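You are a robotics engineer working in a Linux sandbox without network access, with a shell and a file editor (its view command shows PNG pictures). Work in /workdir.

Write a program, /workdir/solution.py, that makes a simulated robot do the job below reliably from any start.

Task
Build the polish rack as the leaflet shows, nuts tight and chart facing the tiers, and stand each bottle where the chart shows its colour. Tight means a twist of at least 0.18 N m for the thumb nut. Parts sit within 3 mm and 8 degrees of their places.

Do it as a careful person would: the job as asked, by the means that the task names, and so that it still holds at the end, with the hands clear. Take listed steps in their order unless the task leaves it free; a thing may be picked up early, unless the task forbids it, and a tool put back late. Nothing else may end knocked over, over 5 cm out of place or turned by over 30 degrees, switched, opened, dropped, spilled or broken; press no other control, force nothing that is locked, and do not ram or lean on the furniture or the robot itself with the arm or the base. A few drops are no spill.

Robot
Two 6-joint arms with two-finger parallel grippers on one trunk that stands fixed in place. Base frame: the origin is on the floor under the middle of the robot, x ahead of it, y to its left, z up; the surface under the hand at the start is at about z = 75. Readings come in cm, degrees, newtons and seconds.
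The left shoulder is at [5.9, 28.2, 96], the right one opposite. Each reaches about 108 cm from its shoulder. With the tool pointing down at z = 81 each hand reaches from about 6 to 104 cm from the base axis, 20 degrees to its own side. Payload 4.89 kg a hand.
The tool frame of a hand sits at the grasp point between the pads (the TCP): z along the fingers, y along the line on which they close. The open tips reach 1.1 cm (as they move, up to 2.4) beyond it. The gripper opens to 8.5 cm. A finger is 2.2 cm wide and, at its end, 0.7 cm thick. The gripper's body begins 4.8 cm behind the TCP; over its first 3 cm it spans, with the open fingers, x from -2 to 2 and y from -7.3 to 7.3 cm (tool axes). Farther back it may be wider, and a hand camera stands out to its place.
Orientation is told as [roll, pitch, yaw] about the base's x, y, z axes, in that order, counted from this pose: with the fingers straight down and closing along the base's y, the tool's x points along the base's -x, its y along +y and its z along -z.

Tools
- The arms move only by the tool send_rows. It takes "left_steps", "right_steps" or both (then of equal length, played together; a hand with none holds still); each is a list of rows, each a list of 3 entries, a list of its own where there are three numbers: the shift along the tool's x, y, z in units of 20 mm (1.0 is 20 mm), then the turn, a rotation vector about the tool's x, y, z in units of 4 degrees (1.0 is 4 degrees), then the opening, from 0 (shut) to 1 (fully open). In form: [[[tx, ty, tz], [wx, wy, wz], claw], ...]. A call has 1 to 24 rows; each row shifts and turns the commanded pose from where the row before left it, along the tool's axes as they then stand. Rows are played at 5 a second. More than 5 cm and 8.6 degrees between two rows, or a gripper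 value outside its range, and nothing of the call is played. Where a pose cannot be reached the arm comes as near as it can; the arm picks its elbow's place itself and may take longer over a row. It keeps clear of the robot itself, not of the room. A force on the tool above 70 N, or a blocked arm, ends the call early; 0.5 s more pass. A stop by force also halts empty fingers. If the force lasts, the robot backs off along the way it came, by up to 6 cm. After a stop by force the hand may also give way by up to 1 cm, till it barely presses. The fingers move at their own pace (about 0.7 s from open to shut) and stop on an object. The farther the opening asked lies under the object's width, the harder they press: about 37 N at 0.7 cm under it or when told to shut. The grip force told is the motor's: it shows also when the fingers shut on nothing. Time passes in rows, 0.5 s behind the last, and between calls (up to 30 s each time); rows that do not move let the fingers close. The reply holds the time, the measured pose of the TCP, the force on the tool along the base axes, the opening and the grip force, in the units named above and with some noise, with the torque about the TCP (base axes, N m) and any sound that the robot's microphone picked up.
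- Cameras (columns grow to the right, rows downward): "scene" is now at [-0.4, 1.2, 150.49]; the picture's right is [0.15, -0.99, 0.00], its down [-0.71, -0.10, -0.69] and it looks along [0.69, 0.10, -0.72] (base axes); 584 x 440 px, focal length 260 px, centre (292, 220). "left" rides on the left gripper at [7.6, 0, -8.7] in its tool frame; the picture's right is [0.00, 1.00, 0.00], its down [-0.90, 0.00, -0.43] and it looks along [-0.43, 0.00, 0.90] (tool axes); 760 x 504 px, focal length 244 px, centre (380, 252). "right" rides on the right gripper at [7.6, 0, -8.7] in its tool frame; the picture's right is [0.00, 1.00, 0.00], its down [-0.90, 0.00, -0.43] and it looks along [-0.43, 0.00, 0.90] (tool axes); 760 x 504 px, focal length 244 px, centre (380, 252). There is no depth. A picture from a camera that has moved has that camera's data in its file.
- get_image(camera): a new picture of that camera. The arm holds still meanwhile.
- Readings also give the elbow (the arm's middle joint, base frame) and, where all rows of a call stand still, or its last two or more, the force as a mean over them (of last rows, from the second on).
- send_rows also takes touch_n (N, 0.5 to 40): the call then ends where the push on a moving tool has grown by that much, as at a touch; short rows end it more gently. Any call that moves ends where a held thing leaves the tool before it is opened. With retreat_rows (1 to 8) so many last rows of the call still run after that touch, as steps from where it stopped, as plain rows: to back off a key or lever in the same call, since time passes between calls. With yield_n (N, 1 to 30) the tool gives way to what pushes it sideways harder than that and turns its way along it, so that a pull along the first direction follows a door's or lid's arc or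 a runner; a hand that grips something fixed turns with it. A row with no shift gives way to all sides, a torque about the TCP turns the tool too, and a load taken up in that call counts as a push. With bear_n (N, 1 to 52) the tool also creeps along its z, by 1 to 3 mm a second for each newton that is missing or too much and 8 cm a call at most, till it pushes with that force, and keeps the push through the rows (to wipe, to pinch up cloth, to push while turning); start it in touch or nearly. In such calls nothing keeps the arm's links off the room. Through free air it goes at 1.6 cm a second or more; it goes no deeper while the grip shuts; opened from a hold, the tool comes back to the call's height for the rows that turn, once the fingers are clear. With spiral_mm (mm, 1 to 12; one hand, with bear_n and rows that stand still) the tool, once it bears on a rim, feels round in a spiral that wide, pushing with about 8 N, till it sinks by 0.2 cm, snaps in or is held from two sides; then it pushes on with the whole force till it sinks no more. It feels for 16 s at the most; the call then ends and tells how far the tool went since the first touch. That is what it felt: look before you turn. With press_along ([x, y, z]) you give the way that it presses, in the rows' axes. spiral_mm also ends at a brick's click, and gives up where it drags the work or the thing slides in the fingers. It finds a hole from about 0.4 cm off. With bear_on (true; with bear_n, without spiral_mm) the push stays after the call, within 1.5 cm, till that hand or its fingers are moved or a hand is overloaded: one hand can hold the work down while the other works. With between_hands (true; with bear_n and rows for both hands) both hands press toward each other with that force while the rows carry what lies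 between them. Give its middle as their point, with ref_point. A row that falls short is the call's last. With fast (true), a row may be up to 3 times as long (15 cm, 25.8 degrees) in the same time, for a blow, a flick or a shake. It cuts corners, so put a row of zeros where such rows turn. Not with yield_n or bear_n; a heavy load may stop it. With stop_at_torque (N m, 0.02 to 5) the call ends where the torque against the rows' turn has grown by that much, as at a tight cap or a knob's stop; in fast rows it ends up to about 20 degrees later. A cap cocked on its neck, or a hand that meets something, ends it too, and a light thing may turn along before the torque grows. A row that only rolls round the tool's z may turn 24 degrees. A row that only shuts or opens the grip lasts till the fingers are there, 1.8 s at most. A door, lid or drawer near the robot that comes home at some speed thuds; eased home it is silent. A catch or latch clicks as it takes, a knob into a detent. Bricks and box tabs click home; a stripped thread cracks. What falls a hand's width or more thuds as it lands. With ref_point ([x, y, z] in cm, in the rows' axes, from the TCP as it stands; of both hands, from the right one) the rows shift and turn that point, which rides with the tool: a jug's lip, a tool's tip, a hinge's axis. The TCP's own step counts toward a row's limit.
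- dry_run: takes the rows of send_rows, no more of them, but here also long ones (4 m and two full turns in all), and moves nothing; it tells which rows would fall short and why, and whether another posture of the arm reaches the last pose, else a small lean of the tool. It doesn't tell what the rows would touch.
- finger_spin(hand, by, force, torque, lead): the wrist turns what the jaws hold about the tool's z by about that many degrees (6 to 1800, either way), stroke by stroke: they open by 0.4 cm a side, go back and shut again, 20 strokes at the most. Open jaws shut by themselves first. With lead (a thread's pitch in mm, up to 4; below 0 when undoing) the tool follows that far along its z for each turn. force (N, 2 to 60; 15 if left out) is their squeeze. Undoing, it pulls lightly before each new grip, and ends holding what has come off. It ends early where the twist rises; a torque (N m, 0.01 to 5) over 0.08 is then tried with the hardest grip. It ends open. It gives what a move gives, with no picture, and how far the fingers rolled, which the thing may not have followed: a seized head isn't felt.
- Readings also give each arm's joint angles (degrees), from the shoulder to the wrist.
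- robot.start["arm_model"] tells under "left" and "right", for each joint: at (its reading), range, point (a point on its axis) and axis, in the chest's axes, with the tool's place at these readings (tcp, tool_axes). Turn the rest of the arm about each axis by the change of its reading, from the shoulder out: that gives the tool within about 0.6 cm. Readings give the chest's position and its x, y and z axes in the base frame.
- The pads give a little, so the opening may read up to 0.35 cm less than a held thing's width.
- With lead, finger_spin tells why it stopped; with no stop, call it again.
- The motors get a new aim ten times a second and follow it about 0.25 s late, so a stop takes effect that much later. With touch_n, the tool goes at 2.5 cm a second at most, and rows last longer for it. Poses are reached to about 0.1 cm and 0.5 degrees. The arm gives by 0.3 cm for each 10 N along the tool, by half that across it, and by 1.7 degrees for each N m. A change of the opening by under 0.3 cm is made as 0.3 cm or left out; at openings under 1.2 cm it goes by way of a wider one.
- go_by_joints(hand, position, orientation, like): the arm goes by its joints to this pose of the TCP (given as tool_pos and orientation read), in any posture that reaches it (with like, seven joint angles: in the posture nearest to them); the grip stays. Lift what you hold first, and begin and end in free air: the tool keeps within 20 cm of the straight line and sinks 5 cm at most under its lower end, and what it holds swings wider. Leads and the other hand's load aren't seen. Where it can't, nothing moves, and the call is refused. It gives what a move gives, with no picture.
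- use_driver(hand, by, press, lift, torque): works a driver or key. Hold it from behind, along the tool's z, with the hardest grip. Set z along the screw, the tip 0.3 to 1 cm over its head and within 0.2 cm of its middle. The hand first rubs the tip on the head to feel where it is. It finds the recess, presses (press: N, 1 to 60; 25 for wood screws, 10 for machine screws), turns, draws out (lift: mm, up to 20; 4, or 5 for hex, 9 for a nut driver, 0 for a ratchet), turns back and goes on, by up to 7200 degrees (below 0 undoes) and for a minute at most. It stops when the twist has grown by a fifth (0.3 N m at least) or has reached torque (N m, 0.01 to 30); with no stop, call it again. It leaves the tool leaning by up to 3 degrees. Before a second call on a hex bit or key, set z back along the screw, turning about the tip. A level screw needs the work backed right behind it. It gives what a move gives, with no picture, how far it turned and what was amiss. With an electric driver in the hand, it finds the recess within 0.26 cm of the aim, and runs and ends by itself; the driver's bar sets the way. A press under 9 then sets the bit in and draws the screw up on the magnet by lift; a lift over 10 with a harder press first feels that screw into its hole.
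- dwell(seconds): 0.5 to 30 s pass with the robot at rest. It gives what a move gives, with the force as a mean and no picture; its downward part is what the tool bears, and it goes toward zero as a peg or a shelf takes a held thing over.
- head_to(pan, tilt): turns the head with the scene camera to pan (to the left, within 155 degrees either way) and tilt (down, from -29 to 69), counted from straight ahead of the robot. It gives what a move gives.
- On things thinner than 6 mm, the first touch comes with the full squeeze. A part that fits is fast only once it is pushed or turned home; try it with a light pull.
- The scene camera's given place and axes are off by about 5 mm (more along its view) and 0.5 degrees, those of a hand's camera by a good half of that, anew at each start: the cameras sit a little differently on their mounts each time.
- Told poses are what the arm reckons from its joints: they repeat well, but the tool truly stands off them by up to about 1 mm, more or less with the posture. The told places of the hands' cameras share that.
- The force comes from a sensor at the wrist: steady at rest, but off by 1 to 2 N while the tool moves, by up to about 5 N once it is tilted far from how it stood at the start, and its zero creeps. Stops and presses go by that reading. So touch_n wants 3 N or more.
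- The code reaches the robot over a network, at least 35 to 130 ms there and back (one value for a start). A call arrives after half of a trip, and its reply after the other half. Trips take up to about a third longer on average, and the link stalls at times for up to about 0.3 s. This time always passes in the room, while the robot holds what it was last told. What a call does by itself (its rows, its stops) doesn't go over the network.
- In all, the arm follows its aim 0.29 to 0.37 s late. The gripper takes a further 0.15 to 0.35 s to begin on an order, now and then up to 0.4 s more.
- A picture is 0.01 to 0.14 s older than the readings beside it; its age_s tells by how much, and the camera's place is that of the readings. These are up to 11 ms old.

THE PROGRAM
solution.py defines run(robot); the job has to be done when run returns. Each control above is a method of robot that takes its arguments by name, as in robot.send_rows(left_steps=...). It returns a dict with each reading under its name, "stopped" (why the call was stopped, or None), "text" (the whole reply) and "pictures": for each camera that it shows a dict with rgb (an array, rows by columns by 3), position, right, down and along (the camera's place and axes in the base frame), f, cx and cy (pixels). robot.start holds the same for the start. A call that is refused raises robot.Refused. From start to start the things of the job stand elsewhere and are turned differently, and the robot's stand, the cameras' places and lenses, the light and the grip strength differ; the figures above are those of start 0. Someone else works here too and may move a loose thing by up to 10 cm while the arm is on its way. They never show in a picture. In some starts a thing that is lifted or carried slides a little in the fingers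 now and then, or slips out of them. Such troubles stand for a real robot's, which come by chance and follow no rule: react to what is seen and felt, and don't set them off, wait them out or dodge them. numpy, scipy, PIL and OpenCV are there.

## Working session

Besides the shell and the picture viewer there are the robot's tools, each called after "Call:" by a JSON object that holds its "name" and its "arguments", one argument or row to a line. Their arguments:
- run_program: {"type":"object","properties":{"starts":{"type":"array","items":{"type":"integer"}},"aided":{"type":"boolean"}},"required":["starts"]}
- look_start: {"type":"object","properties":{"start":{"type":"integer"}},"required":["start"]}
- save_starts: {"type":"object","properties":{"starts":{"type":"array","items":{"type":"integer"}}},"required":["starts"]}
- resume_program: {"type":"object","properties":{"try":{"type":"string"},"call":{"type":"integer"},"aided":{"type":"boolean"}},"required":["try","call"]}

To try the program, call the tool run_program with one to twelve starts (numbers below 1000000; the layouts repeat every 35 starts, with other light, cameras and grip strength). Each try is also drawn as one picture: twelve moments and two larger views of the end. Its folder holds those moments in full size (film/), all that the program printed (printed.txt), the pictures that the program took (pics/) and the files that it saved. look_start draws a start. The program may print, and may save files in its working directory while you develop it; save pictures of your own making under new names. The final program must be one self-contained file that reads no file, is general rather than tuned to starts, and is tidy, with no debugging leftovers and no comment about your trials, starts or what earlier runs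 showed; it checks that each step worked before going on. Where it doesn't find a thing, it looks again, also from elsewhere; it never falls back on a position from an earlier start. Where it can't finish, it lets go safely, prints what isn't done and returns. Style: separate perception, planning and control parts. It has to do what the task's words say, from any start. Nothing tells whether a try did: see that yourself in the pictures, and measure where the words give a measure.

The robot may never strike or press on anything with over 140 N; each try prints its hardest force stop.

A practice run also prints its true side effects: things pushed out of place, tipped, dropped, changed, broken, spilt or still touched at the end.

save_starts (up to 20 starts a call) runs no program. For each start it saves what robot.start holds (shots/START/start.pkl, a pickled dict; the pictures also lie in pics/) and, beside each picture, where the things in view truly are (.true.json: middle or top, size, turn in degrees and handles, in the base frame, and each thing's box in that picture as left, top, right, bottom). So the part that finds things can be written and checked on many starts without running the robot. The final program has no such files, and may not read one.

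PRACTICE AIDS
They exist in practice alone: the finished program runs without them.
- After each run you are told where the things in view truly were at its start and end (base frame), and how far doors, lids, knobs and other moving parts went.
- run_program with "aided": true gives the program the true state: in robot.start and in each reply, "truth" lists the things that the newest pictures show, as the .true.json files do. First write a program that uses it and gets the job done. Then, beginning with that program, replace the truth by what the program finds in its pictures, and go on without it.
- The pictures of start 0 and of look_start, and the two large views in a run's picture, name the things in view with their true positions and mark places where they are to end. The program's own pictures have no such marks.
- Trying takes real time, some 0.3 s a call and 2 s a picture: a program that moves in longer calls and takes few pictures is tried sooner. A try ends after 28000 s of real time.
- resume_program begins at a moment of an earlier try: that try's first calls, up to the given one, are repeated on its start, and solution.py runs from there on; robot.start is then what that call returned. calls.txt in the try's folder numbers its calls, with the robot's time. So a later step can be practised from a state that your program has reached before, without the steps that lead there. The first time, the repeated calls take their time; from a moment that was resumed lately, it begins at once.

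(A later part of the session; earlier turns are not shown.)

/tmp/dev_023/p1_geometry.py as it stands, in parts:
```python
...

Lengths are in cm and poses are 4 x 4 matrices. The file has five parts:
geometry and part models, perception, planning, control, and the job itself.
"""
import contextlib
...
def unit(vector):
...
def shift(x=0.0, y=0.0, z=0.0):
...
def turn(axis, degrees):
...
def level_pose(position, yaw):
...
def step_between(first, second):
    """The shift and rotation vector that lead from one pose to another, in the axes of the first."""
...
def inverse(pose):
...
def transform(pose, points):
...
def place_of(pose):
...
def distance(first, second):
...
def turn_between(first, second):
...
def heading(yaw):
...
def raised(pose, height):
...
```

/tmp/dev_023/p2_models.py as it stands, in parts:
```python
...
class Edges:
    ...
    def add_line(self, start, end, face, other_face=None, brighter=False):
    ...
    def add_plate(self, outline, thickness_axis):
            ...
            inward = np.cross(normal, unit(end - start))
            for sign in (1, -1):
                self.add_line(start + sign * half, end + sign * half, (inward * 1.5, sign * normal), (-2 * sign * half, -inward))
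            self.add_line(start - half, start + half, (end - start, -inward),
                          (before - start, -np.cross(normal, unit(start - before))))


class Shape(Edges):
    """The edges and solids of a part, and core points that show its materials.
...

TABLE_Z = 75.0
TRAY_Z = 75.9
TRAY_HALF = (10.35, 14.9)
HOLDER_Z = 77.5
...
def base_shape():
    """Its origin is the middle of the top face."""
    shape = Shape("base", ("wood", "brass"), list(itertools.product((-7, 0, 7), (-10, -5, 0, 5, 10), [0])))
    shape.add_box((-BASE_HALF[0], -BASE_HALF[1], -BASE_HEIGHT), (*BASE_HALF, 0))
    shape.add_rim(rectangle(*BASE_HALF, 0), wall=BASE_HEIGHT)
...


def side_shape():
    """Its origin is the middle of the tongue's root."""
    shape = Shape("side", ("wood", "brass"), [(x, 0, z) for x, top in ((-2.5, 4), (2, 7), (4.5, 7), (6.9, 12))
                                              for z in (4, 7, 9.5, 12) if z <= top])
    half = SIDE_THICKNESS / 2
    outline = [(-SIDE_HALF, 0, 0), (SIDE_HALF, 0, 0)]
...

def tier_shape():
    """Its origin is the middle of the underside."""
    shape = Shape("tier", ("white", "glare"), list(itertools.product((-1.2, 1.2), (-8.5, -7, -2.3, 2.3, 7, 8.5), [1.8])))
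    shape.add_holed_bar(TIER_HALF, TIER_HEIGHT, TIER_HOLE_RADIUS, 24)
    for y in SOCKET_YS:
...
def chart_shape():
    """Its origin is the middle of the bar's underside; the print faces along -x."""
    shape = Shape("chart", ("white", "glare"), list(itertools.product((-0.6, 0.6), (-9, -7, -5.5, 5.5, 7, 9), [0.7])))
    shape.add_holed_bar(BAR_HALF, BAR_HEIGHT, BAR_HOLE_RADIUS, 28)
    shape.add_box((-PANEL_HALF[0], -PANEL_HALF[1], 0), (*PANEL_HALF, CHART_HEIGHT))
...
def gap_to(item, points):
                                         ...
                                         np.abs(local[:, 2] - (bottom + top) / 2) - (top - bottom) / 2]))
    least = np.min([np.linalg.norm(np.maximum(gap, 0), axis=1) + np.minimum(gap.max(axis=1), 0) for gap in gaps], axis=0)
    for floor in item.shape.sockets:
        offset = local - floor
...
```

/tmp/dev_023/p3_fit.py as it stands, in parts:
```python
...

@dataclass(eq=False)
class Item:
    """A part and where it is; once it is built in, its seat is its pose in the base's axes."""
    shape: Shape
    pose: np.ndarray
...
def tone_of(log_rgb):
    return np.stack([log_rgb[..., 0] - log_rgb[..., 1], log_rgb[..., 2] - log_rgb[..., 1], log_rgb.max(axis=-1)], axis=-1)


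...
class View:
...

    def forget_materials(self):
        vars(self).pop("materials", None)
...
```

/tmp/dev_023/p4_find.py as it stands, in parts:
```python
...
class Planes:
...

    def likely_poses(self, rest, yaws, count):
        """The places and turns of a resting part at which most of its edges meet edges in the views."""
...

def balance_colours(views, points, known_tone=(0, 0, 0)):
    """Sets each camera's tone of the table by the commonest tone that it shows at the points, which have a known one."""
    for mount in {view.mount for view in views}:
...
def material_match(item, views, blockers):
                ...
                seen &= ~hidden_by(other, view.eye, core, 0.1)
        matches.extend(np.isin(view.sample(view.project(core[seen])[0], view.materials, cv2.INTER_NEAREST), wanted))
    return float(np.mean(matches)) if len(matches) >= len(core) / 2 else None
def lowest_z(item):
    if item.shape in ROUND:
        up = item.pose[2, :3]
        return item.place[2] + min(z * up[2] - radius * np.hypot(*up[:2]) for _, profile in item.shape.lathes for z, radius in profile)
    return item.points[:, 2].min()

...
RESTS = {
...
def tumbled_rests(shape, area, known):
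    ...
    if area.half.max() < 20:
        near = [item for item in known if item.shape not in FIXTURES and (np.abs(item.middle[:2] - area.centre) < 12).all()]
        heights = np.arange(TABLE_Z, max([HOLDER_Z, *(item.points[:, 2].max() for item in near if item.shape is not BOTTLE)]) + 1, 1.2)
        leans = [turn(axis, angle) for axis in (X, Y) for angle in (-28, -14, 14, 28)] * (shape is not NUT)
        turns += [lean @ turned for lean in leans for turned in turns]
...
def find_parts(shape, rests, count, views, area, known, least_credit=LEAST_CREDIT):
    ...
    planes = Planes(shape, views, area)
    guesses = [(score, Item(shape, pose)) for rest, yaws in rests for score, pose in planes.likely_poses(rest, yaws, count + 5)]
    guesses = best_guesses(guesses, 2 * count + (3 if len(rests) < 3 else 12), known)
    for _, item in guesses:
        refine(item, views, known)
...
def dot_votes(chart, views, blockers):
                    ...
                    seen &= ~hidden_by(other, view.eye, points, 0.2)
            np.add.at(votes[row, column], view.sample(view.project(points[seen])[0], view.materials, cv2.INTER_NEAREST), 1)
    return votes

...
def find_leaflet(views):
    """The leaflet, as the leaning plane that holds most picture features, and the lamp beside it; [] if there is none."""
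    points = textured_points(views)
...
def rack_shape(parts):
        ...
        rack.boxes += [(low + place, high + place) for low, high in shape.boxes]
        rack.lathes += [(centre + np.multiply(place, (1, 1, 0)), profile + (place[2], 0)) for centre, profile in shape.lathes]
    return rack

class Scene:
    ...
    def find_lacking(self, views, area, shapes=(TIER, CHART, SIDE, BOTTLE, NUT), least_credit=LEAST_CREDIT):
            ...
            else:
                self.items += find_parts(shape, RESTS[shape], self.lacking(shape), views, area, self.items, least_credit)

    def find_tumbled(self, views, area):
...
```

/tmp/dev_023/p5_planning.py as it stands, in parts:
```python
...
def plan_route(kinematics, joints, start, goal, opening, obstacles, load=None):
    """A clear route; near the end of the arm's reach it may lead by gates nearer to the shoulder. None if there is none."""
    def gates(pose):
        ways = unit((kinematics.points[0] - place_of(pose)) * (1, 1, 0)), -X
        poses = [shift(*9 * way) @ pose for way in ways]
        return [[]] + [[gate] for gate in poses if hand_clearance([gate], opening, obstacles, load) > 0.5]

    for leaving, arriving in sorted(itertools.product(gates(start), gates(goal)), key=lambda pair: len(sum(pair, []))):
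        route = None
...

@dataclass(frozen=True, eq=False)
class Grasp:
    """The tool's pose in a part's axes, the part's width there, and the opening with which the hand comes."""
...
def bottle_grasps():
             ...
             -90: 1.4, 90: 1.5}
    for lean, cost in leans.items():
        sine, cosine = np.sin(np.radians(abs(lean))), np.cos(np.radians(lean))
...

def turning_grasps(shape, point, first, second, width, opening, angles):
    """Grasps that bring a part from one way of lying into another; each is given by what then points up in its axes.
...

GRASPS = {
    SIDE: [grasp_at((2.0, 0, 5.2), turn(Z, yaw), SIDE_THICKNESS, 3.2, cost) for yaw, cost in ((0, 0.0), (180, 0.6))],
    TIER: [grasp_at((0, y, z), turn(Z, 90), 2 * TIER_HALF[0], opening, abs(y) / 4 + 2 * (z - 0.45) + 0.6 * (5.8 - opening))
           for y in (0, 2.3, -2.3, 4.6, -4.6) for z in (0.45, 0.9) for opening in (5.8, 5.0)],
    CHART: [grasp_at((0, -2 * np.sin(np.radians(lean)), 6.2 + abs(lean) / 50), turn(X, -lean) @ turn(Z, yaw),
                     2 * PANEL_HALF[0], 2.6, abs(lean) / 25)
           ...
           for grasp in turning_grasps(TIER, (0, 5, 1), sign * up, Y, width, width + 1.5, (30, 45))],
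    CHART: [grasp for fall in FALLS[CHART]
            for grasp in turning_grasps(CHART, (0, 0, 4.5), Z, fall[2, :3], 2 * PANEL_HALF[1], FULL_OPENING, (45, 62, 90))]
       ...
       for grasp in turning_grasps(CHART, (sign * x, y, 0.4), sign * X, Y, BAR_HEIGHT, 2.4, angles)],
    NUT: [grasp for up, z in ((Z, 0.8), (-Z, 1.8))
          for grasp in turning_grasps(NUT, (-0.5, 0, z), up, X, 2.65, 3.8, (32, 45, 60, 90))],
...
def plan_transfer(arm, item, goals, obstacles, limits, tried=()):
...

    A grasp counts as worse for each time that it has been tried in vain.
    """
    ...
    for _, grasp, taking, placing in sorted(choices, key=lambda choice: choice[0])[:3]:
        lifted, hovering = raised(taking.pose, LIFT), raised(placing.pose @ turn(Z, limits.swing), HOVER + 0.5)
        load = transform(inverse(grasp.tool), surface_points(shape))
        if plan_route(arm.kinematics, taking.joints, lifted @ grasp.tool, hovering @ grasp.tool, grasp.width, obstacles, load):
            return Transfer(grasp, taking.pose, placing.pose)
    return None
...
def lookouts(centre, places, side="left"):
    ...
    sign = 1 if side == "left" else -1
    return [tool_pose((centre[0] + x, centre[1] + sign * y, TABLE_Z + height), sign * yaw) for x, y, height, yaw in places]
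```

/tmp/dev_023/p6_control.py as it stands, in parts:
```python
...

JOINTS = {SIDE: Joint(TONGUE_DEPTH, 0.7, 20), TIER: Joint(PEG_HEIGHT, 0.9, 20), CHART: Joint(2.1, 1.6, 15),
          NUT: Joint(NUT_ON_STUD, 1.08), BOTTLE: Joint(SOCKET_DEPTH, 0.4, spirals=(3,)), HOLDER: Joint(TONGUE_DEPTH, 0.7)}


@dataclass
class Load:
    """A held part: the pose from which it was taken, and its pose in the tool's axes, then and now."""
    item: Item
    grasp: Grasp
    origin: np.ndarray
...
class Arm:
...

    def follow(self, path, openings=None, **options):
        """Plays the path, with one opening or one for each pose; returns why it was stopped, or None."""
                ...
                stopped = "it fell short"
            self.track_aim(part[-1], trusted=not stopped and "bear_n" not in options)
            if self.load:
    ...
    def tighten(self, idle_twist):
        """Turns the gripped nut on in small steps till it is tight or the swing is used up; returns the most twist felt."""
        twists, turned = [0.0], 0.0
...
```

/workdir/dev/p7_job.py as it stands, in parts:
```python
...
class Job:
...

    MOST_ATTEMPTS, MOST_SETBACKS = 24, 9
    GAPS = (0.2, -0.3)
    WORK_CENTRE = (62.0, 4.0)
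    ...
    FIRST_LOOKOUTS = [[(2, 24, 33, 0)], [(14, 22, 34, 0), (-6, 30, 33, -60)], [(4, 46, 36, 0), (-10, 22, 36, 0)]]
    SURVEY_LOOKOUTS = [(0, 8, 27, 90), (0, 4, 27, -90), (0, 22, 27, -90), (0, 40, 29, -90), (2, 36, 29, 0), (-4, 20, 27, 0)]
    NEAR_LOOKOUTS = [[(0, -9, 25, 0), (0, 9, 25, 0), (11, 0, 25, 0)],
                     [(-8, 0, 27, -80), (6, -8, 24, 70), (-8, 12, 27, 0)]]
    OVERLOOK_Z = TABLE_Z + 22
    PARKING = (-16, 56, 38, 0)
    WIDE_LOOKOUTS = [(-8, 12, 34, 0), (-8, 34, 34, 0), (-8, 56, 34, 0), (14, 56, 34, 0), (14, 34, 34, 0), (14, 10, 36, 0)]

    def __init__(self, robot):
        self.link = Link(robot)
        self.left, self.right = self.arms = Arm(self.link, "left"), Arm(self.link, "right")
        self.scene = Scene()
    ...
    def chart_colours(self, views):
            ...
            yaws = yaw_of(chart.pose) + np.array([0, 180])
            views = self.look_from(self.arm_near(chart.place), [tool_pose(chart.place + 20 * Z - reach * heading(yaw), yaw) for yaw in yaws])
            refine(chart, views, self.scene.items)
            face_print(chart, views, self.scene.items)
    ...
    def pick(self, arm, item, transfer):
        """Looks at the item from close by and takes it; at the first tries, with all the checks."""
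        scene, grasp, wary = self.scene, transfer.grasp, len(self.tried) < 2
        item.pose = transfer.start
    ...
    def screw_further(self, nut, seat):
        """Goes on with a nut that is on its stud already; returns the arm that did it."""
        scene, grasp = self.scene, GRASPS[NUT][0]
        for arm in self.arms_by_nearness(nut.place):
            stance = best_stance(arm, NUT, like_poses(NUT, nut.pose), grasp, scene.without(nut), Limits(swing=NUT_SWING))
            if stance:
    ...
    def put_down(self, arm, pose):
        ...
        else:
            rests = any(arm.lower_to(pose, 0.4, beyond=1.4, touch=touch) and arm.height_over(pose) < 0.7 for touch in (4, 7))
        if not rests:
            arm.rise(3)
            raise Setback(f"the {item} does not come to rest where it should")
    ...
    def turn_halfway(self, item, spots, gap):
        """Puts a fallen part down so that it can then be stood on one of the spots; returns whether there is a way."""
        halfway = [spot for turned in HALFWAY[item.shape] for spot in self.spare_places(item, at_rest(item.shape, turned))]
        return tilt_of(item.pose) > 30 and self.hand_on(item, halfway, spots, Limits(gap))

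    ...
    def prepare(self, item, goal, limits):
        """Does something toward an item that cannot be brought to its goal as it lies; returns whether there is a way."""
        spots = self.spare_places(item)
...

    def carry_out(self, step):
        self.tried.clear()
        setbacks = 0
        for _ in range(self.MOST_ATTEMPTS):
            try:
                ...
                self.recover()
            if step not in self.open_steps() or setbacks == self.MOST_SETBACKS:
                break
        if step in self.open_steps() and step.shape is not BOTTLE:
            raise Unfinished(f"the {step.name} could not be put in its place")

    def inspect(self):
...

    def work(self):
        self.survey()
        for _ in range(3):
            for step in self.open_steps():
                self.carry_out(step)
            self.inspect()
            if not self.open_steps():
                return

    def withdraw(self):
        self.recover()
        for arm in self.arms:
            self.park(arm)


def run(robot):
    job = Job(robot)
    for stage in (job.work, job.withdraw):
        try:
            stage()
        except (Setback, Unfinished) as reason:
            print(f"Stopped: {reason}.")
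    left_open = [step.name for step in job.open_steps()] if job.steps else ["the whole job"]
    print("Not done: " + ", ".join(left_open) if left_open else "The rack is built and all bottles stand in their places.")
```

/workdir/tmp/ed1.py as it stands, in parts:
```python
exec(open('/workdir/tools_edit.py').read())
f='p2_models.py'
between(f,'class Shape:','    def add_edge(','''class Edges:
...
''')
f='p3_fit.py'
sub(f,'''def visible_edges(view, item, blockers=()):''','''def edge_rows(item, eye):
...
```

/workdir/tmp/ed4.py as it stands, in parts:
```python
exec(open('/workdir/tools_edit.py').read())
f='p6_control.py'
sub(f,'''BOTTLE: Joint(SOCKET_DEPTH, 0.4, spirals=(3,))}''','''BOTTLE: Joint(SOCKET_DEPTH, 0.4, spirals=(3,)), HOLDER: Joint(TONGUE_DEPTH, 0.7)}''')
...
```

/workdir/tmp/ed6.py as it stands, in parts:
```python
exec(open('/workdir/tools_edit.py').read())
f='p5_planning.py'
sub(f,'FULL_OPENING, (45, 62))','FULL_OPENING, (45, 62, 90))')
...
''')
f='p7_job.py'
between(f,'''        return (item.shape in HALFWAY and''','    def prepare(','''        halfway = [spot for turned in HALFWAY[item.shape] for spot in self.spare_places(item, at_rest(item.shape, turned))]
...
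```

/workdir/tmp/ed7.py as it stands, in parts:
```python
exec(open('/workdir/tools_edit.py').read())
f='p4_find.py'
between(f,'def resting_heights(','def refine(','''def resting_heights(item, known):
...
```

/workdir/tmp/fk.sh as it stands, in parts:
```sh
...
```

```bash
cd /workdir && cat > tmp/e.py <<'EOF'
exec(open('/workdir/tools_edit.py').read())
sub('p1_geometry.py', '''Lengths are in cm and poses are 4 x 4 matrices. The file has five parts:
geometry and part models, perception, planning, control, and the job itself.
''', '''The hand cameras survey the table, and models of the parts are fitted to their pictures. Each part is then looked at
from close by, taken, measured in the fingers, set into its seat by touch and looked at again. What has been moved or
has slipped is sought anew, and what has fallen over is stood up first.

Lengths are in cm and poses are 4 x 4 matrices. The file has five parts: geometry and part models, perception,
planning, control, and the job itself.
''')
# ---- models
sub('p2_models.py', '''            for sign in (1, -1):
                self.add_line(start + sign * half, end + sign * half, (inward * 1.5, sign * normal), (-2 * sign * half, -inward))
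''', '''            for sign in (1, -1):
                face, rim = (inward * 1.5, sign * normal), (-2 * sign * half, -inward)
                self.add_line(start + sign * half, end + sign * half, face, rim)
''')
sub('p2_models.py', '''    shape = Shape("tier", ("white", "glare"), list(itertools.product((-1.2, 1.2), (-8.5, -7, -2.3, 2.3, 7, 8.5), [1.8])))
''', '''    core = list(itertools.product((-1.2, 1.2), (-8.5, -7, -2.3, 2.3, 7, 8.5), [1.8]))
    shape = Shape("tier", ("white", "glare"), core)
''')
sub('p2_models.py', '''    shape = Shape("chart", ("white", "glare"), list(itertools.product((-0.6, 0.6), (-9, -7, -5.5, 5.5, 7, 9), [0.7])))
''', '''    core = list(itertools.product((-0.6, 0.6), (-9, -7, -5.5, 5.5, 7, 9), [0.7]))
    shape = Shape("chart", ("white", "glare"), core)
''')
sub('p2_models.py', '''    shape = Shape("base", ("wood", "brass"), list(itertools.product((-7, 0, 7), (-10, -5, 0, 5, 10), [0])))
''', '''    core = list(itertools.product((-7, 0, 7), (-10, -5, 0, 5, 10), [0]))
    shape = Shape("base", ("wood", "brass"), core)
''')
sub('p2_models.py', '''    shape = Shape("side", ("wood", "brass"), [(x, 0, z) for x, top in ((-2.5, 4), (2, 7), (4.5, 7), (6.9, 12))
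                                              for z in (4, 7, 9.5, 12) if z <= top])
''', '''    core = [(x, 0, z) for x, top in ((-2.5, 4), (2, 7), (4.5, 7), (6.9, 12)) for z in (4, 7, 9.5, 12) if z <= top]
    shape = Shape("side", ("wood", "brass"), core)
''')
sub('p2_models.py', '''    least = np.min([np.linalg.norm(np.maximum(gap, 0), axis=1) + np.minimum(gap.max(axis=1), 0) for gap in gaps], axis=0)
''', '''    distances = [np.linalg.norm(np.maximum(gap, 0), axis=1) + np.minimum(gap.max(axis=1), 0) for gap in gaps]
    least = np.min(distances, axis=0)
''')
sub('p2_models.py', 'TABLE_Z = 75.0\n', '# Measures of the workplace and of the parts; a name with HALF gives half the depth and half the width.\nTABLE_Z = 75.0\n')
# ---- fitting
sub('p3_fit.py', '''    return np.stack([log_rgb[..., 0] - log_rgb[..., 1], log_rgb[..., 2] - log_rgb[..., 1], log_rgb.max(axis=-1)], axis=-1)
''', '''    red, green, blue = np.moveaxis(log_rgb, -1, 0)
    return np.stack([red - green, blue - green, log_rgb.max(axis=-1)], axis=-1)
''')
# ---- finding
between('p4_find.py', "    def likely_poses(self, rest, yaws, count):", "def balance_colours", '''    def edge_score(self, points, factors):
        """For each place in the area, the layers of the edge field at the points, summed with their factors."""
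        score = np.zeros((len(self.area.xs), len(self.area.ys)), np.float32)
        for (z, window), weights in zip(self.windows(points), factors.tolist()):
            for layer, weight in enumerate(weights):
                if abs(weight) > 0.1:
                    cv2.scaleAdd(self.edges(z)[layer][window], weight, score, score)
        return score

    def fill_score(self, points):
        """For each place in the area, the share of the points that show the shape's materials."""
        return sum(self.fill(z)[window] for z, window in self.windows(points)) / len(points)

    def likely_poses(self, rest, yaws, count):
        """The places and turns of a resting part at which most of its edges meet edges in the views."""
        area, stride = self.area, round(self.area.step / 0.25)
        points, normals, signed, upright = (column[::stride] for column in edge_template(self.shape, rest))
        inside = transform(rest, self.shape.core)
        best = np.full((len(area.xs), len(area.ys)), -1e9, np.float32)
        best_yaw = np.zeros(best.shape)
        for yaw in yaws:
            turned = turn(Z, yaw)
            angles = np.arctan2(normals[:, 1], normals[:, 0]) + np.radians(yaw)
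            factors = np.column_stack([signed * np.cos(angles), signed * np.sin(angles), ~signed * np.cos(2 * angles),
                                       ~signed * np.sin(2 * angles), np.zeros(len(angles))])
            factors[upright] = 0, 0, 0, 0, 2
            score = self.edge_score(transform(turned, points), factors)
            score *= self.fill_score(transform(turned, inside)) ** 2
            best_yaw[score > best] = yaw
            best = np.maximum(best, score)
        peaks = np.argwhere(best == ndimage.maximum_filter(best, size=int(2.5 / area.step)))
        peaks = sorted(map(tuple, peaks), key=lambda peak: -best[peak])[:count]
        poses = [level_pose((area.xs[row], area.ys[column], 0), best_yaw[row, column]) for row, column in peaks]
        return [(best[peak] / len(points), pose @ rest) for peak, pose in zip(peaks, poses)]


''')
sub('p4_find.py', '''"""Sets each camera's tone of the table by the commonest tone that it shows at the points, which have a known one."""''',
    '''"""Sets each camera's tone of the table by the commonest tone that it shows at points of a known one."""''')
sub('p4_find.py', '''        up = item.pose[2, :3]
        return item.place[2] + min(z * up[2] - radius * np.hypot(*up[:2]) for _, profile in item.shape.lathes for z, radius in profile)
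''', '''        up, rings = item.pose[2, :3], [ring for _, profile in item.shape.lathes for ring in profile]
        return item.place[2] + min(z * up[2] - radius * np.hypot(*up[:2]) for z, radius in rings)
''')
sub('p4_find.py', '''        near = [item for item in known if item.shape not in FIXTURES and (np.abs(item.middle[:2] - area.centre) < 12).all()]
        heights = np.arange(TABLE_Z, max([HOLDER_Z, *(item.points[:, 2].max() for item in near if item.shape is not BOTTLE)]) + 1, 1.2)
''', '''        tops = [item.points[:, 2].max() for item in known
                if item.shape not in (BOTTLE, *FIXTURES) and (np.abs(item.middle[:2] - area.centre) < 12).all()]
        heights = np.arange(TABLE_Z, max([HOLDER_Z, *tops]) + 1, 1.2)
''')
sub('p4_find.py', '''    guesses = [(score, Item(shape, pose)) for rest, yaws in rests for score, pose in planes.likely_poses(rest, yaws, count + 5)]
''', '''    guesses = [(score, Item(shape, pose)) for rest, yaws in rests
               for score, pose in planes.likely_poses(rest, yaws, count + 5)]
''')
sub('p4_find.py', '''            np.add.at(votes[row, column], view.sample(view.project(points[seen])[0], view.materials, cv2.INTER_NEAREST), 1)
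''', '''            np.add.at(votes[row, column], view.materials_at(points[seen]), 1)
''')
sub('p4_find.py', '''np.isin(view.sample(view.project(core[seen])[0], view.materials, cv2.INTER_NEAREST), wanted)''', '''np.isin(view.materials_at(core[seen]), wanted)''')
sub('p3_fit.py', '''    def forget_materials(self):''', '''    def materials_at(self, points):
        return self.sample(self.project(points)[0], self.materials, cv2.INTER_NEAREST)

    def forget_materials(self):''')
sub('p4_find.py', '''"""The leaflet, as the leaning plane that holds most picture features, and the lamp beside it; [] if there is none."""''',
    '''"""The leaflet, as the leaning plane with most picture features, and the lamp beside it; [] if there is none."""''')
sub('p4_find.py', '''        rack.lathes += [(centre + np.multiply(place, (1, 1, 0)), profile + (place[2], 0)) for centre, profile in shape.lathes]
''', '''        rack.lathes += [(centre + (*place[:2], 0), profile + (place[2], 0)) for centre, profile in shape.lathes]
''')
sub('p4_find.py', '''                self.items += find_parts(shape, RESTS[shape], self.lacking(shape), views, area, self.items, least_credit)
''', '''                count = self.lacking(shape)
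                self.items += find_parts(shape, RESTS[shape], count, views, area, self.items, least_credit)
''')
# ---- planning
sub('p5_planning.py', '''"""A clear route; near the end of the arm's reach it may lead by gates nearer to the shoulder. None if there is none."""''',
    '''"""A clear route, or None; near the end of the arm's reach it may lead by gates nearer to the shoulder."""''')
between('p5_planning.py', "    for leaving, arriving in sorted(", "@dataclass(frozen=True, eq=False)\nclass Grasp", '''    def route_through(stops):
        route = plan_hop(kinematics, joints, *stops[:2], opening, obstacles, load)
        for first, second in itertools.pairwise(stops[1:]):
            hop = route and plan_hop(kinematics, route.joints, first, second, opening, obstacles, load)
            route = hop and Route(route.up, [*route.onward, first, *hop.up, *hop.onward], hop.joints)
        return route

    ways = [[start, *leaving, *arriving, goal] for leaving, arriving in itertools.product(gates(start), gates(goal))]
    return next(filter(None, map(route_through, sorted(ways, key=len))), None)


''')
sub('p5_planning.py', '''        ways = unit((kinematics.points[0] - place_of(pose)) * (1, 1, 0)), -X
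        poses = [shift(*9 * way) @ pose for way in ways]
''', '''        to_shoulder = unit((kinematics.points[0] - place_of(pose)) * (1, 1, 0))
        poses = [shift(*9 * direction) @ pose for direction in (to_shoulder, -X)]
''')
between('p5_planning.py', "    for lean, cost in leans.items():", "def turning_grasps", '''    # Each hold is (lowest height of the tips, radius there, reach beyond the axis, spare opening, cost).
    holds = (4.4, CAP_RADIUS, 0.85, 1.5, 0.0), (4.4, CAP_RADIUS, 0.6, 0.8, 0.6), (1.8, BOTTLE_RADIUS, 0.85, 1.0, 1.0)
    for (lean, cost), (lowest, radius, beyond, spare, extra) in itertools.product(leans.items(), holds):
        sine, cosine = np.sin(np.radians(abs(lean))), np.cos(np.radians(lean))
        aside = (beyond - 1.1 * cosine) * -np.sign(lean) * (abs(lean) > 30)
        yield grasp_at((aside, 0, lowest + 1.1 * sine), turn(Y, lean), 2 * radius, 2 * radius + spare, cost + extra)


''')
sub('p5_planning.py', '''    TIER: [grasp_at((0, y, z), turn(Z, 90), 2 * TIER_HALF[0], opening, abs(y) / 4 + 2 * (z - 0.45) + 0.6 * (5.8 - opening))
''', '''    TIER: [grasp_at((0, y, z), turn(Z, 90), 2 * TIER_HALF[0], opening,
                    cost=abs(y) / 4 + 2 * (z - 0.45) + 0.6 * (5.8 - opening))
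''')
between('p5_planning.py', "    CHART: [grasp for fall in FALLS[CHART]", "    NUT: [grasp for up, z in", "    CHART: list(fallen_chart_grasps()),\n")
sub('p5_planning.py', '''GRASPS = {
    SIDE: [grasp_at((2.0''', '''def fallen_chart_grasps():
    """Grasps across the panel, which stand the chart up, and grasps on the bar, which only move it."""
    for fall in FALLS[CHART]:
        yield from turning_grasps(CHART, (0, 0, 4.5), Z, fall[2, :3], 2 * PANEL_HALF[1], FULL_OPENING, (45, 62, 90))
    for sign, (x, y, angles) in itertools.product((1, -1), ((0.45, 0, [0]), (-0.6, 6, (0, 30)), (-0.6, -6, (0, -30)))):
        yield from turning_grasps(CHART, (sign * x, y, 0.4), sign * X, Y, BAR_HEIGHT, 2.4, angles)


GRASPS = {
    SIDE: [grasp_at((2.0''')
sub('p5_planning.py', '''        lifted, hovering = raised(taking.pose, LIFT), raised(placing.pose @ turn(Z, limits.swing), HOVER + 0.5)
        load = transform(inverse(grasp.tool), surface_points(shape))
        if plan_route(arm.kinematics, taking.joints, lifted @ grasp.tool, hovering @ grasp.tool, grasp.width, obstacles, load):
''', '''        lifted = raised(taking.pose, LIFT) @ grasp.tool
        hovering = raised(placing.pose @ turn(Z, limits.swing), HOVER + 0.5) @ grasp.tool
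        load = transform(inverse(grasp.tool), surface_points(shape))
        if plan_route(arm.kinematics, taking.joints, lifted, hovering, grasp.width, obstacles, load):
''')
sub('p5_planning.py', '''    return [tool_pose((centre[0] + x, centre[1] + sign * y, TABLE_Z + height), sign * yaw) for x, y, height, yaw in places]
''', '''    return [tool_pose((centre[0] + x, centre[1] + sign * y, TABLE_Z + height), sign * yaw)
            for x, y, height, yaw in places]
''')
sub('p5_planning.py', "A grasp counts as worse for each time that it has been tried in vain.", "A grasp counts as worse for each time that it has been used in vain.")
# ---- control
between('p6_control.py', "JOINTS = {SIDE", "\n\n@dataclass\nclass Load", '''JOINTS = {
    SIDE: Joint(TONGUE_DEPTH, 0.7, push=20),
    TIER: Joint(PEG_HEIGHT, 0.9, push=20),
    CHART: Joint(2.1, 1.6, push=15),
    NUT: Joint(NUT_ON_STUD, 1.08),
    BOTTLE: Joint(SOCKET_DEPTH, 0.4, spirals=(3,)),
    HOLDER: Joint(TONGUE_DEPTH, 0.7),
}
''')
between('p6_control.py', "    def follow(self, path", "            self.track_aim(part[-1]", '''    def rows_for(self, path, openings):
        steps = [step_between(before, after) for before, after in zip([self.aim, *path], path)]
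        return [[(step[:3] / 2).round(6).tolist(), (np.degrees(step[3:]) / 4).round(6).tolist(), float(share)]
                for step, share in zip(steps, openings / FULL_OPENING)]

    def follow(self, path, openings=None, **options):
        """Plays the path, with one opening or one for each pose; returns why it was stopped, or None."""
        openings = np.broadcast_to(self.asked_opening if openings is None else openings, len(path))
        for first in range(0, len(path), self.MOST_ROWS):
            part = path[first:first + self.MOST_ROWS]
            asked = openings[first:first + self.MOST_ROWS].clip(0, FULL_OPENING)
            reply = self.link.call("send_rows", **{f"{self.side}_steps": self.rows_for(part, asked)}, **options)
            self.asked_opening, stopped = float(asked[-1]), reply["stopped"]
            has_arrived = distance(self.pose, part[-1]) <= 0.8 and turn_between(self.pose, part[-1]) <= 4
            if not (stopped or options or has_arrived):
                stopped = "it fell short"
''')
sub('p6_control.py', '"""Turns the gripped nut on in small steps till it is tight or the swing is used up; returns the most twist felt."""',
    '"""Turns the gripped nut on in small steps till it is tight or the swing is used up; returns the top twist."""')
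# ---- the job
sub('p7_job.py', '''    SURVEY_LOOKOUTS = [(0, 8, 27, 90), (0, 4, 27, -90), (0, 22, 27, -90), (0, 40, 29, -90), (2, 36, 29, 0), (-4, 20, 27, 0)]
''', '''    SURVEY_LOOKOUTS = [(0, 8, 27, 90), (0, 4, 27, -90), (0, 22, 27, -90),
                       (0, 40, 29, -90), (2, 36, 29, 0), (-4, 20, 27, 0)]
''')
sub('p7_job.py', '''    OVERLOOK_Z = TABLE_Z + 22
    PARKING = (-16, 56, 38, 0)
    WIDE_LOOKOUTS = [(-8, 12, 34, 0), (-8, 34, 34, 0), (-8, 56, 34, 0), (14, 56, 34, 0), (14, 34, 34, 0), (14, 10, 36, 0)]
''', '''    WIDE_LOOKOUTS = [(-8, 12, 34, 0), (-8, 34, 34, 0), (-8, 56, 34, 0),
                     (14, 56, 34, 0), (14, 34, 34, 0), (14, 10, 36, 0)]
    PARKING = (-16, 56, 38, 0)
    OVERLOOK_Z = TABLE_Z + 22
''')
sub('p7_job.py', '''            views = self.look_from(self.arm_near(chart.place), [tool_pose(chart.place + 20 * Z - reach * heading(yaw), yaw) for yaw in yaws])
''', '''            poses = [tool_pose(chart.place + 20 * Z - reach * heading(yaw), yaw) for yaw in yaws]
            views = self.look_from(self.arm_near(chart.place), poses)
''')
sub('p7_job.py', '''        scene, grasp = self.scene, GRASPS[NUT][0]
''', '''        scene, grasp, poses = self.scene, GRASPS[NUT][0], like_poses(NUT, nut.pose)
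''')
sub('p7_job.py', "best_stance(arm, NUT, like_poses(NUT, nut.pose), grasp,", "best_stance(arm, NUT, poses, grasp,")
sub('p7_job.py', '''            rests = any(arm.lower_to(pose, 0.4, beyond=1.4, touch=touch) and arm.height_over(pose) < 0.7 for touch in (4, 7))
''', '''            rests = any(arm.lower_to(pose, 0.4, beyond=1.4, touch=touch) and arm.height_over(pose) < 0.7
                        for touch in (4, 7))
''')
sub('p7_job.py', '''        halfway = [spot for turned in HALFWAY[item.shape] for spot in self.spare_places(item, at_rest(item.shape, turned))]
''', '''        rests = [at_rest(item.shape, turned) for turned in HALFWAY[item.shape]]
        halfway = [spot for rest in rests for spot in self.spare_places(item, rest)]
''')
sub('p7_job.py', '"""Does something toward an item that cannot be brought to its goal as it lies; returns whether there is a way."""',
    '"""Moves an item that cannot be brought to its goal as it lies, or what crowds it; returns whether it could."""')
sub('p7_job.py', '''        """Looks at the item from close by and takes it; at the first tries, with all the checks."""
''', '''        """Looks at the item from close by and takes it.

        The looks at its neighbours and at the lift end after two vain goes, so that a poor picture cannot hold up
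        the job; the load is measured before it is set down in any case.
        """
''')
sub('p7_job.py', '''    def carry_out(self, step):
        self.tried.clear()
''', '''    def carry_out(self, step):
        """Has go after go at a step till it is seen to be done."""
        self.tried.clear()
''')
sub('p7_job.py', '''            if step not in self.open_steps() or setbacks == self.MOST_SETBACKS:
                break
        if step in self.open_steps() and step.shape is not BOTTLE:
            raise Unfinished(f"the {step.name} could not be put in its place")
''', '''            if step not in self.open_steps():
                return
            if setbacks == self.MOST_SETBACKS:
                break
        raise Unfinished(f"the {step.name} could not be put in its place")
''')
between('p7_job.py', "    def work(self):", None, '''    def work(self):
        """Does the steps in their order; only a bottle may be left for later, as nothing rests on it."""
        self.survey()
        for _ in range(self.MOST_ROUNDS):
            for step in self.open_steps():
                try:
                    self.carry_out(step)
                except Unfinished as reason:
                    if step.shape is not BOTTLE:
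                        raise
                    print(f"{step.name}: {reason}")
                    self.recover()
            self.inspect()
            if not self.open_steps():
                return

    def withdraw(self):
        self.recover()
        for arm in self.arms:
            self.park(arm)

    def report(self):
        undone = [step.name for step in self.open_steps()] if self.steps else ["the whole job"]
        if undone:
            print(f"Not done: {', '.join(undone)}.")
        else:
            print("The rack is built and all bottles stand in their places.")


def run(robot):
    job = Job(robot)
    for stage in (job.work, job.withdraw):
        try:
            stage()
        except Exception as reason:  # Whatever ends the work, the hands still have to let go and withdraw.
            print(f"Stopped ({type(reason).__name__}): {reason}.")
    job.report()
''')
sub('p7_job.py', "    MOST_ATTEMPTS, MOST_SETBACKS = 24, 9\n", "    MOST_ROUNDS, MOST_ATTEMPTS, MOST_SETBACKS = 3, 24, 9\n    # The gap that the fingers keep to other things; failing that, they may brush them.\n")
EOF
python3 tmp/e.py && ./build.sh && awk 'length>120{print FILENAME":"FNR": "$0}' dev/p*.py; cat tmp/s1.py | head -30
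```

```text
2688 solution.py
# offline survey replay against truth: s1.py run...
exec(open('/workdir/tools_run.py').read())
names={BASE:'slotted rack base',TIER:'bottle tier',SIDE:'stepped side',CHART:'colour chart',BOTTLE:'gel polish bottle'}
def report(name,items,steps,secs=''):
    n=int(name.split('start')[1]); T=truth_of(n%35); o=[]
    for i in items:
        if i.shape in names:
            t=min([t for t in T if t['name']==names[i.shape]],key=lambda t:np.linalg.norm(i.middle-t['centre']))
            e=np.linalg.norm(i.middle-t['centre']); dt=tilt_of(i.pose)-t['tilt']
            if e>0.3 or abs(dt)>3: o.append(f"{i} e={e:.2f} {tilt_of(i.pose):.0f}/{t['tilt']}")
        if i.shape is NUT and (abs(i.place[2]-75.9)>.01 or tilt_of(i.pose)>1): o.append(f'nut {i.place.round(1)} {tilt_of(i.pose):.0f}')
    S=Scene(); S.items=items
    print(name[4:],f'L{n%35}',secs,len(items),[(h.name,S.lacking(h)) for h in (TIER,CHART,SIDE,BOTTLE,NUT) if S.lacking(h)],[len(S.of_shape(h)) for h in FIXTURES],o,[s for s in steps if s]==['black','pink','purple','blue','teal','green','yellow','orange','red'],flush=True)
if __name__=='__main__':
  for name in sys.argv[1:]:
    t0=time.time(); j=replay_job(name)
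    try: j.survey()
    except (Setback,Unfinished) as e: print(e)
    report(name,j.scene.items,[s.colour for s in j.steps],f'{time.time()-t0:.0f}s')
```

```bash
cd /workdir && cat > tmp/s3.py <<'EOF'
exec(open('/workdir/tools_run.py').read())
for name in sys.argv[1:]:
    j=replay_job(name); j.survey(); old=j.R.states[0]['items']
    print(name,len(old),len(j.scene.items),max(np.abs(p-i.pose).max() for (_,p,_,_),i in zip(old,j.scene.items)),flush=True)
EOF
(python3 tmp/s3.py 023_start221 023_start229 > tmp/c.txt 2>&1 &  python3 tmp/s3.py 023_start219 023_start234 > tmp/d.txt 2>&1; wait); cat tmp/c.txt tmp/d.txt; tmp/fk.sh 2 13 28 34 31 19 8 9
```

```text
023_start221 24 24 0.0
023_start229 24 24 0.0
023_start219 24 24 0.0
023_start234 24 24 0.0

L2 | r:nut 0>0@59,-12 l0 | r:orange 91>0@62,-13 l60 |OK | 804s 29s
L28 | r:yellow 0>0@65,-8 l0 | r:teal 53>90@65,-28 l0 | r:teal 90>0@58,-13 l60 |OK | 817s 30s
L31 | l:purple 90>0@61,-33 l60 | r:teal 44>0@61,-20 l45 |OK | 803s 25s
L8 | r:nut 0>0@67,19 l0 |OK | 779s 26s
L13 | l:orange 90>90@57,-13 l15 | r:orange 90>0@57,-13 l60 |OK | 811s 25s
L34 | r:nut 0>0@55,-28 l0 | r:teal 44>90@62,-11 l15 | r:teal 90>0@58,-8 l45 |OK | 823s 30s
L19 |OK | 773s 18s
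L9 | r:purple 90>90@62,-31 l0 | r:purple 90>0@62,-32 l60 |OK | 809s 25s
```

```bash
cd /workdir && for d in runs/023_*; do echo "== $(basename $d): $(grep -c 'spiral_mm' $d/log.txt) spirals; $(grep -c 'insert False' $d/log.txt) missed; $(grep -c '>search' $d/log.txt) searches; $(grep -c 'put_down' $d/log.txt) put-downs; lowest sighting at check: $(grep -A0 ' sighting ' $d/log.txt | awk '{print $NF}' | sort -n | head -1)"; done; grep -h "spiral_mm\|insert False" runs/023_*/log.txt | cut -c1-150 | head -20; grep -h -B3 -A12 "met something" runs/023_start210/log.txt | grep -v "track_rack" | cut -c1-170
```

```text
== 023_start210: 0 spirals; 0 missed; 2 searches; 0 put-downs; lowest sighting at check: --
== 023_start216: 0 spirals; 0 missed; 0 searches; 1 put-downs; lowest sighting at check: --
== 023_start217: 1 spirals; 0 missed; 0 searches; 0 put-downs; lowest sighting at check: --
== 023_start218: 3 spirals; 0 missed; 2 searches; 1 put-downs; lowest sighting at check: --
== 023_start219: 1 spirals; 0 missed; 1 searches; 2 put-downs; lowest sighting at check: --
== 023_start221: 2 spirals; 0 missed; 0 searches; 4 put-downs; lowest sighting at check: --
== 023_start226: 0 spirals; 0 missed; 0 searches; 1 put-downs; lowest sighting at check: --
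== 023_start229: 2 spirals; 0 missed; 3 searches; 0 put-downs; lowest sighting at check: --
== 023_start233: 1 spirals; 0 missed; 0 searches; 0 put-downs; lowest sighting at check: --
== 023_start234: 0 spirals; 0 missed; 4 searches; 1 put-downs; lowest sighting at check: --
== 023_start235: 3 spirals; 0 missed; 0 searches; 1 put-downs; lowest sighting at check: --
== 023_start237: 2 spirals; 0 missed; 7 searches; 0 put-downs; lowest sighting at check: --
[318 704s]  press_down (8, 3) {'spiral_mm': 3} z=85.17 F[2.5, 2.7, 7.0] M[0.15, -0.11, 0.02] o1.68 
[50 131s]  press_down (20, 3) {'spiral_mm': 3} z=76.59 F[3.7, 0.0, 5.7] M[0.06, -0.09, 0.3] o1.20 
[68 160s]  press_down (20, 3) {'spiral_mm': 3} z=76.65 F[0.1, 0.4, 1.6] M[-0.02, 0.07, 0.02] o1.20 
[338 753s]  press_down (8, 3) {'spiral_mm': 3} z=85.16 F[-3.1, 2.4, 9.3] M[0.13, 0.25, 0.0] o1.72 
[46 104s]  press_down (20, 3) {'spiral_mm': 3} z=76.61 F[0.4, -0.3, 1.3] M[0.02, 0.11, 0.0] o1.19 
[132 266s]  press_down (15, 3) {'spiral_mm': 3} z=89.56 F[-2.7, -1.7, 7.8] M[0.02, 0.29, 0.05] o0.60 
[359 810s]  press_down (8, 3) {'spiral_mm': 3} z=85.14 F[-2.1, -2.1, 8.4] M[-0.04, 0.0, 0.02] o1.72 
[47 110s]  press_down (20, 3) {'spiral_mm': 3} z=76.58 F[0.0, 0.3, 0.2] M[0.01, -0.05, 0.06] o1.20 
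[83 187s]  press_down (20, 3) {'spiral_mm': 3} z=76.50 F[5.0, -1.7, 5.1] M[0.09, -0.29, 0.21] o1.20 
[46 112s]  press_down (20, 3) {'spiral_mm': 3} z=76.52 F[-0.6, -0.3, 0.8] M[-0.02, 0.02, 0.0] o1.21 
[63 148s]  press_down (20, 3) {'spiral_mm': 3} z=76.67 F[3.9, -2.2, 5.2] M[0.08, -0.18, -0.04] o1.19 
[314 705s]  press_down (8, 3) {'spiral_mm': 3} z=85.18 F[-3.7, 2.8, 5.5] M[0.16, 0.08, 0.01] o1.73 
[441 918s]  press_down (8, 3) {'spiral_mm': 3} z=78.78 F[-1.0, 0.7, 0.2] M[-0.07, -0.14, -0.01] o1.73 
[101 201s]  press_down (20, 3) {'spiral_mm': 3} z=76.46 F[0.8, -0.4, 1.1] M[-0.04, 0.15, 0.02] o1.20 
[473 955s]  press_down (8, 3) {'spiral_mm': 3} z=85.16 F[0.0, -0.2, 1.4] M[-0.01, -0.01, -0.01] o1.72 
[102 181s]  plan tier [65.71, 37.25, 75.9] [-0.0, -0.0, 86.94] s=1.00 left c=0.9 w=4.2 ['yaw -3 lean 0 gap -0.2', 'yaw 89 lean 0 gap 2.0'] 
[106 189s]  confirm True tier [65.69, 37.23, 75.9] [0.0, -0.0, -93.07] s=1.00 moved [0.01, -0.01, 0.0, 0.0, -0.0, -0.02] 
[108 194s]  follow STOP stopped in row 6 (left hand): the force on the tool changed by as much F[-0.2, -0.4, 1.2] M[0.03, 0.02, -0.01] o5.80 
[109 195s] !!take the fingers met something on their way to the tier
[109 195s] >lose tier [65.69, 37.23, 75.9] [0.0, -0.0, -93.07] s=1.00
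[109 195s] >recover .
[109 195s] >attempt ===== middle tier
[109 195s] >search [65.7 37.2 76.9]
[117 203s]  update True lacking [] new ['tier [64.45, 29.19, 75.9] [-0.0, 0.0, 105.11] s=1.00'] cpu2
[117 203s]  search True cpu3
[117 203s]  plan tier [64.45, 29.19, 75.9] [-0.0, 0.0, 105.11] s=1.00 left c=0.0 w=4.2 ['yaw 15 lean 0 gap 2.0', 'yaw 89 lean 0 gap 1.9'] 
[121 209s]  confirm True tier [64.46, 29.18, 75.9] [0.0, -0.0, -74.9] s=0.99 moved [0.01, 0.01, 0.0, 0.0, 0.0, -0.01] 
[125 216s]  take F[0.1, 0.3, -1.3] M[-0.03, 0.03, -0.04] o4.21 
[127 220s]  measure_load slip [0.01, -0.1, -0.85, 0.17, 0.0, -0.08] s=0.98 F[-0.1, 0.1, -0.5] M[-0.02, 0.01, -0.01] o4.21 
```

```bash
cd /workdir && awk '/===== bottom tier/{f=1} /===== chart/{f=0} f' runs/023_start210/log.txt | grep -v "track_rack\|>recover\|press_down\|lower_to\|follow STOP\|fit_held\| take F" | sed 's/Limits(gap=//; s/-0\.0,/0,/g' | cut -c1-165; cat > tmp/c2.py <<'EOF'
exec(open('/workdir/tools_run.py').read())
R=Run('023_start210'); P=R.pics(); ims=[]
for c in [p for p in P if 96<=p<=118][-8:]:
    v=R.view(c); im=crop(v,(65.5,35,77),half=150,zoom=1).copy(); cv2.putText(im,str(c),(5,18),0,0.6,(0,0,255),2); ims.append(im)
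sheet(ims,4)
EOF
python3 tmp/c2.py
```

```text
[67 133s] >attempt ===== bottom tier
[67 133s]  plan tier [65.28, 28.17, 75.9] [0, 0, 86.94] s=1.00 left c=0.0 w=4.2 ['yaw -3 lean 0 gap 0.9', 'yaw 89 lean 0 gap 2.0'] 
[71 138s]  confirm True tier [65.24, 28.13, 75.9] [0.0, 0, -93.04] s=1.00 moved [0.04, -0.04, 0.0, 0.0, 0, 0.01] 
[78 150s]  measure_load slip [0.02, -0.06, 0.03, 0.05, 0.0, -0.05] s=0.89 F[0.3, 0.3, 0.0] M[-0.04, 0.06, 0.0] o4.21 
[81 156s]  insert True off [0.03, -0.02, -0.06, 0.04, -0.1, -0.22] 
[84 159s]  sighting tier 1.00 
[84 159s] >attempt ===== middle tier
[84 159s]  plan tier [65.79, 35.45, 75.9] [0, 0, 85.94] s=1.00 left c=0.0 w=4.2 ['yaw -4 lean 0 gap 0.9', 'yaw 89 lean 0 gap 1.9'] 
[88 165s]  confirm True tier [65.76, 35.42, 75.9] [0.0, 0.0, -94.05] s=1.00 moved [0.03, -0.03, 0, 0.0, 0, 0.01] 
[94 174s] !!follow the tier has slipped out of the fingers
[94 174s] >lose tier [65.69, 35.46, 91.4] [0.1, 0.0, -93.8] s=1.00
[96 176s] >attempt ===== middle tier
[96 176s] >search [65.7 35.5 92.4]
[102 181s]  update True lacking [] new ['tier [65.71, 37.25, 75.9] [0, 0, 86.94] s=1.00'] cpu2
[102 181s]  search True cpu2
[102 181s]  plan tier NO PLAN gap 0.2, lean=30, swing=0) goals 1 
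[102 181s]  plan tier NO PLAN gap 0.2, lean=68.0, swing=0) goals 4 
[102 181s]  plan tier NO PLAN gap 0.2, lean=30, swing=0) goals 1 
[102 181s]  plan tier NO PLAN gap 0.2, lean=68.0, swing=0) goals 4 
[102 181s]  plan tier [65.71, 37.25, 75.9] [0, 0, 86.94] s=1.00 left c=0.9 w=4.2 ['yaw -3 lean 0 gap -0.2', 'yaw 89 lean 0 gap 2.0'] 
[106 189s]  confirm True tier [65.69, 37.23, 75.9] [0.0, 0, -93.07] s=1.00 moved [0.01, -0.01, 0.0, 0.0, 0, -0.02] 
[109 195s] !!take the fingers met something on their way to the tier
[109 195s] >lose tier [65.69, 37.23, 75.9] [0.0, 0, -93.07] s=1.00
[109 195s] >attempt ===== middle tier
[109 195s] >search [65.7 37.2 76.9]
[117 203s]  update True lacking [] new ['tier [64.45, 29.19, 75.9] [0, 0.0, 105.11] s=1.00'] cpu2
[117 203s]  search True cpu3
[117 203s]  plan tier [64.45, 29.19, 75.9] [0, 0.0, 105.11] s=1.00 left c=0.0 w=4.2 ['yaw 15 lean 0 gap 2.0', 'yaw 89 lean 0 gap 1.9'] 
[121 209s]  confirm True tier [64.46, 29.18, 75.9] [0.0, 0, -74.9] s=0.99 moved [0.01, 0.01, 0.0, 0.0, 0.0, -0.01] 
[127 220s]  measure_load slip [0.01, -0.1, -0.85, 0.17, 0.0, -0.08] s=0.98 F[-0.1, 0.1, -0.5] M[-0.02, 0.01, -0.01] o4.21 
[130 227s]  insert True off [0.03, -0.03, -0.08, 0.26, -0.12, -0.29] 
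[133 230s]  sighting tier 0.99 
[133 230s] >attempt ===== top tier
[133 230s]  plan tier [66.31, 42.74, 75.9] [0, 0, 84.93] s=1.00 left c=0.5 w=4.2 ['yaw -5 lean 0 gap 0.7', 'yaw 89 lean 0 gap 1.8'] 
[137 237s]  confirm True tier [66.27, 42.73, 75.9] [0.0, 0, -95.05] s=0.97 moved [0.01, -0.04, 0.0, 0.0, 0, 0.02] 
[144 249s]  measure_load slip [0.02, 0.03, 0.08, 0.21, 0.0, 0.09] s=0.95 F[0.1, -0.2, -0.4] M[0.03, 0.04, -0.01] o4.21 
[147 255s]  insert True off [0.07, 0.01, 0.01, 0.0, -0.02, 0.25] 
[150 258s]  sighting tier 0.99 
```

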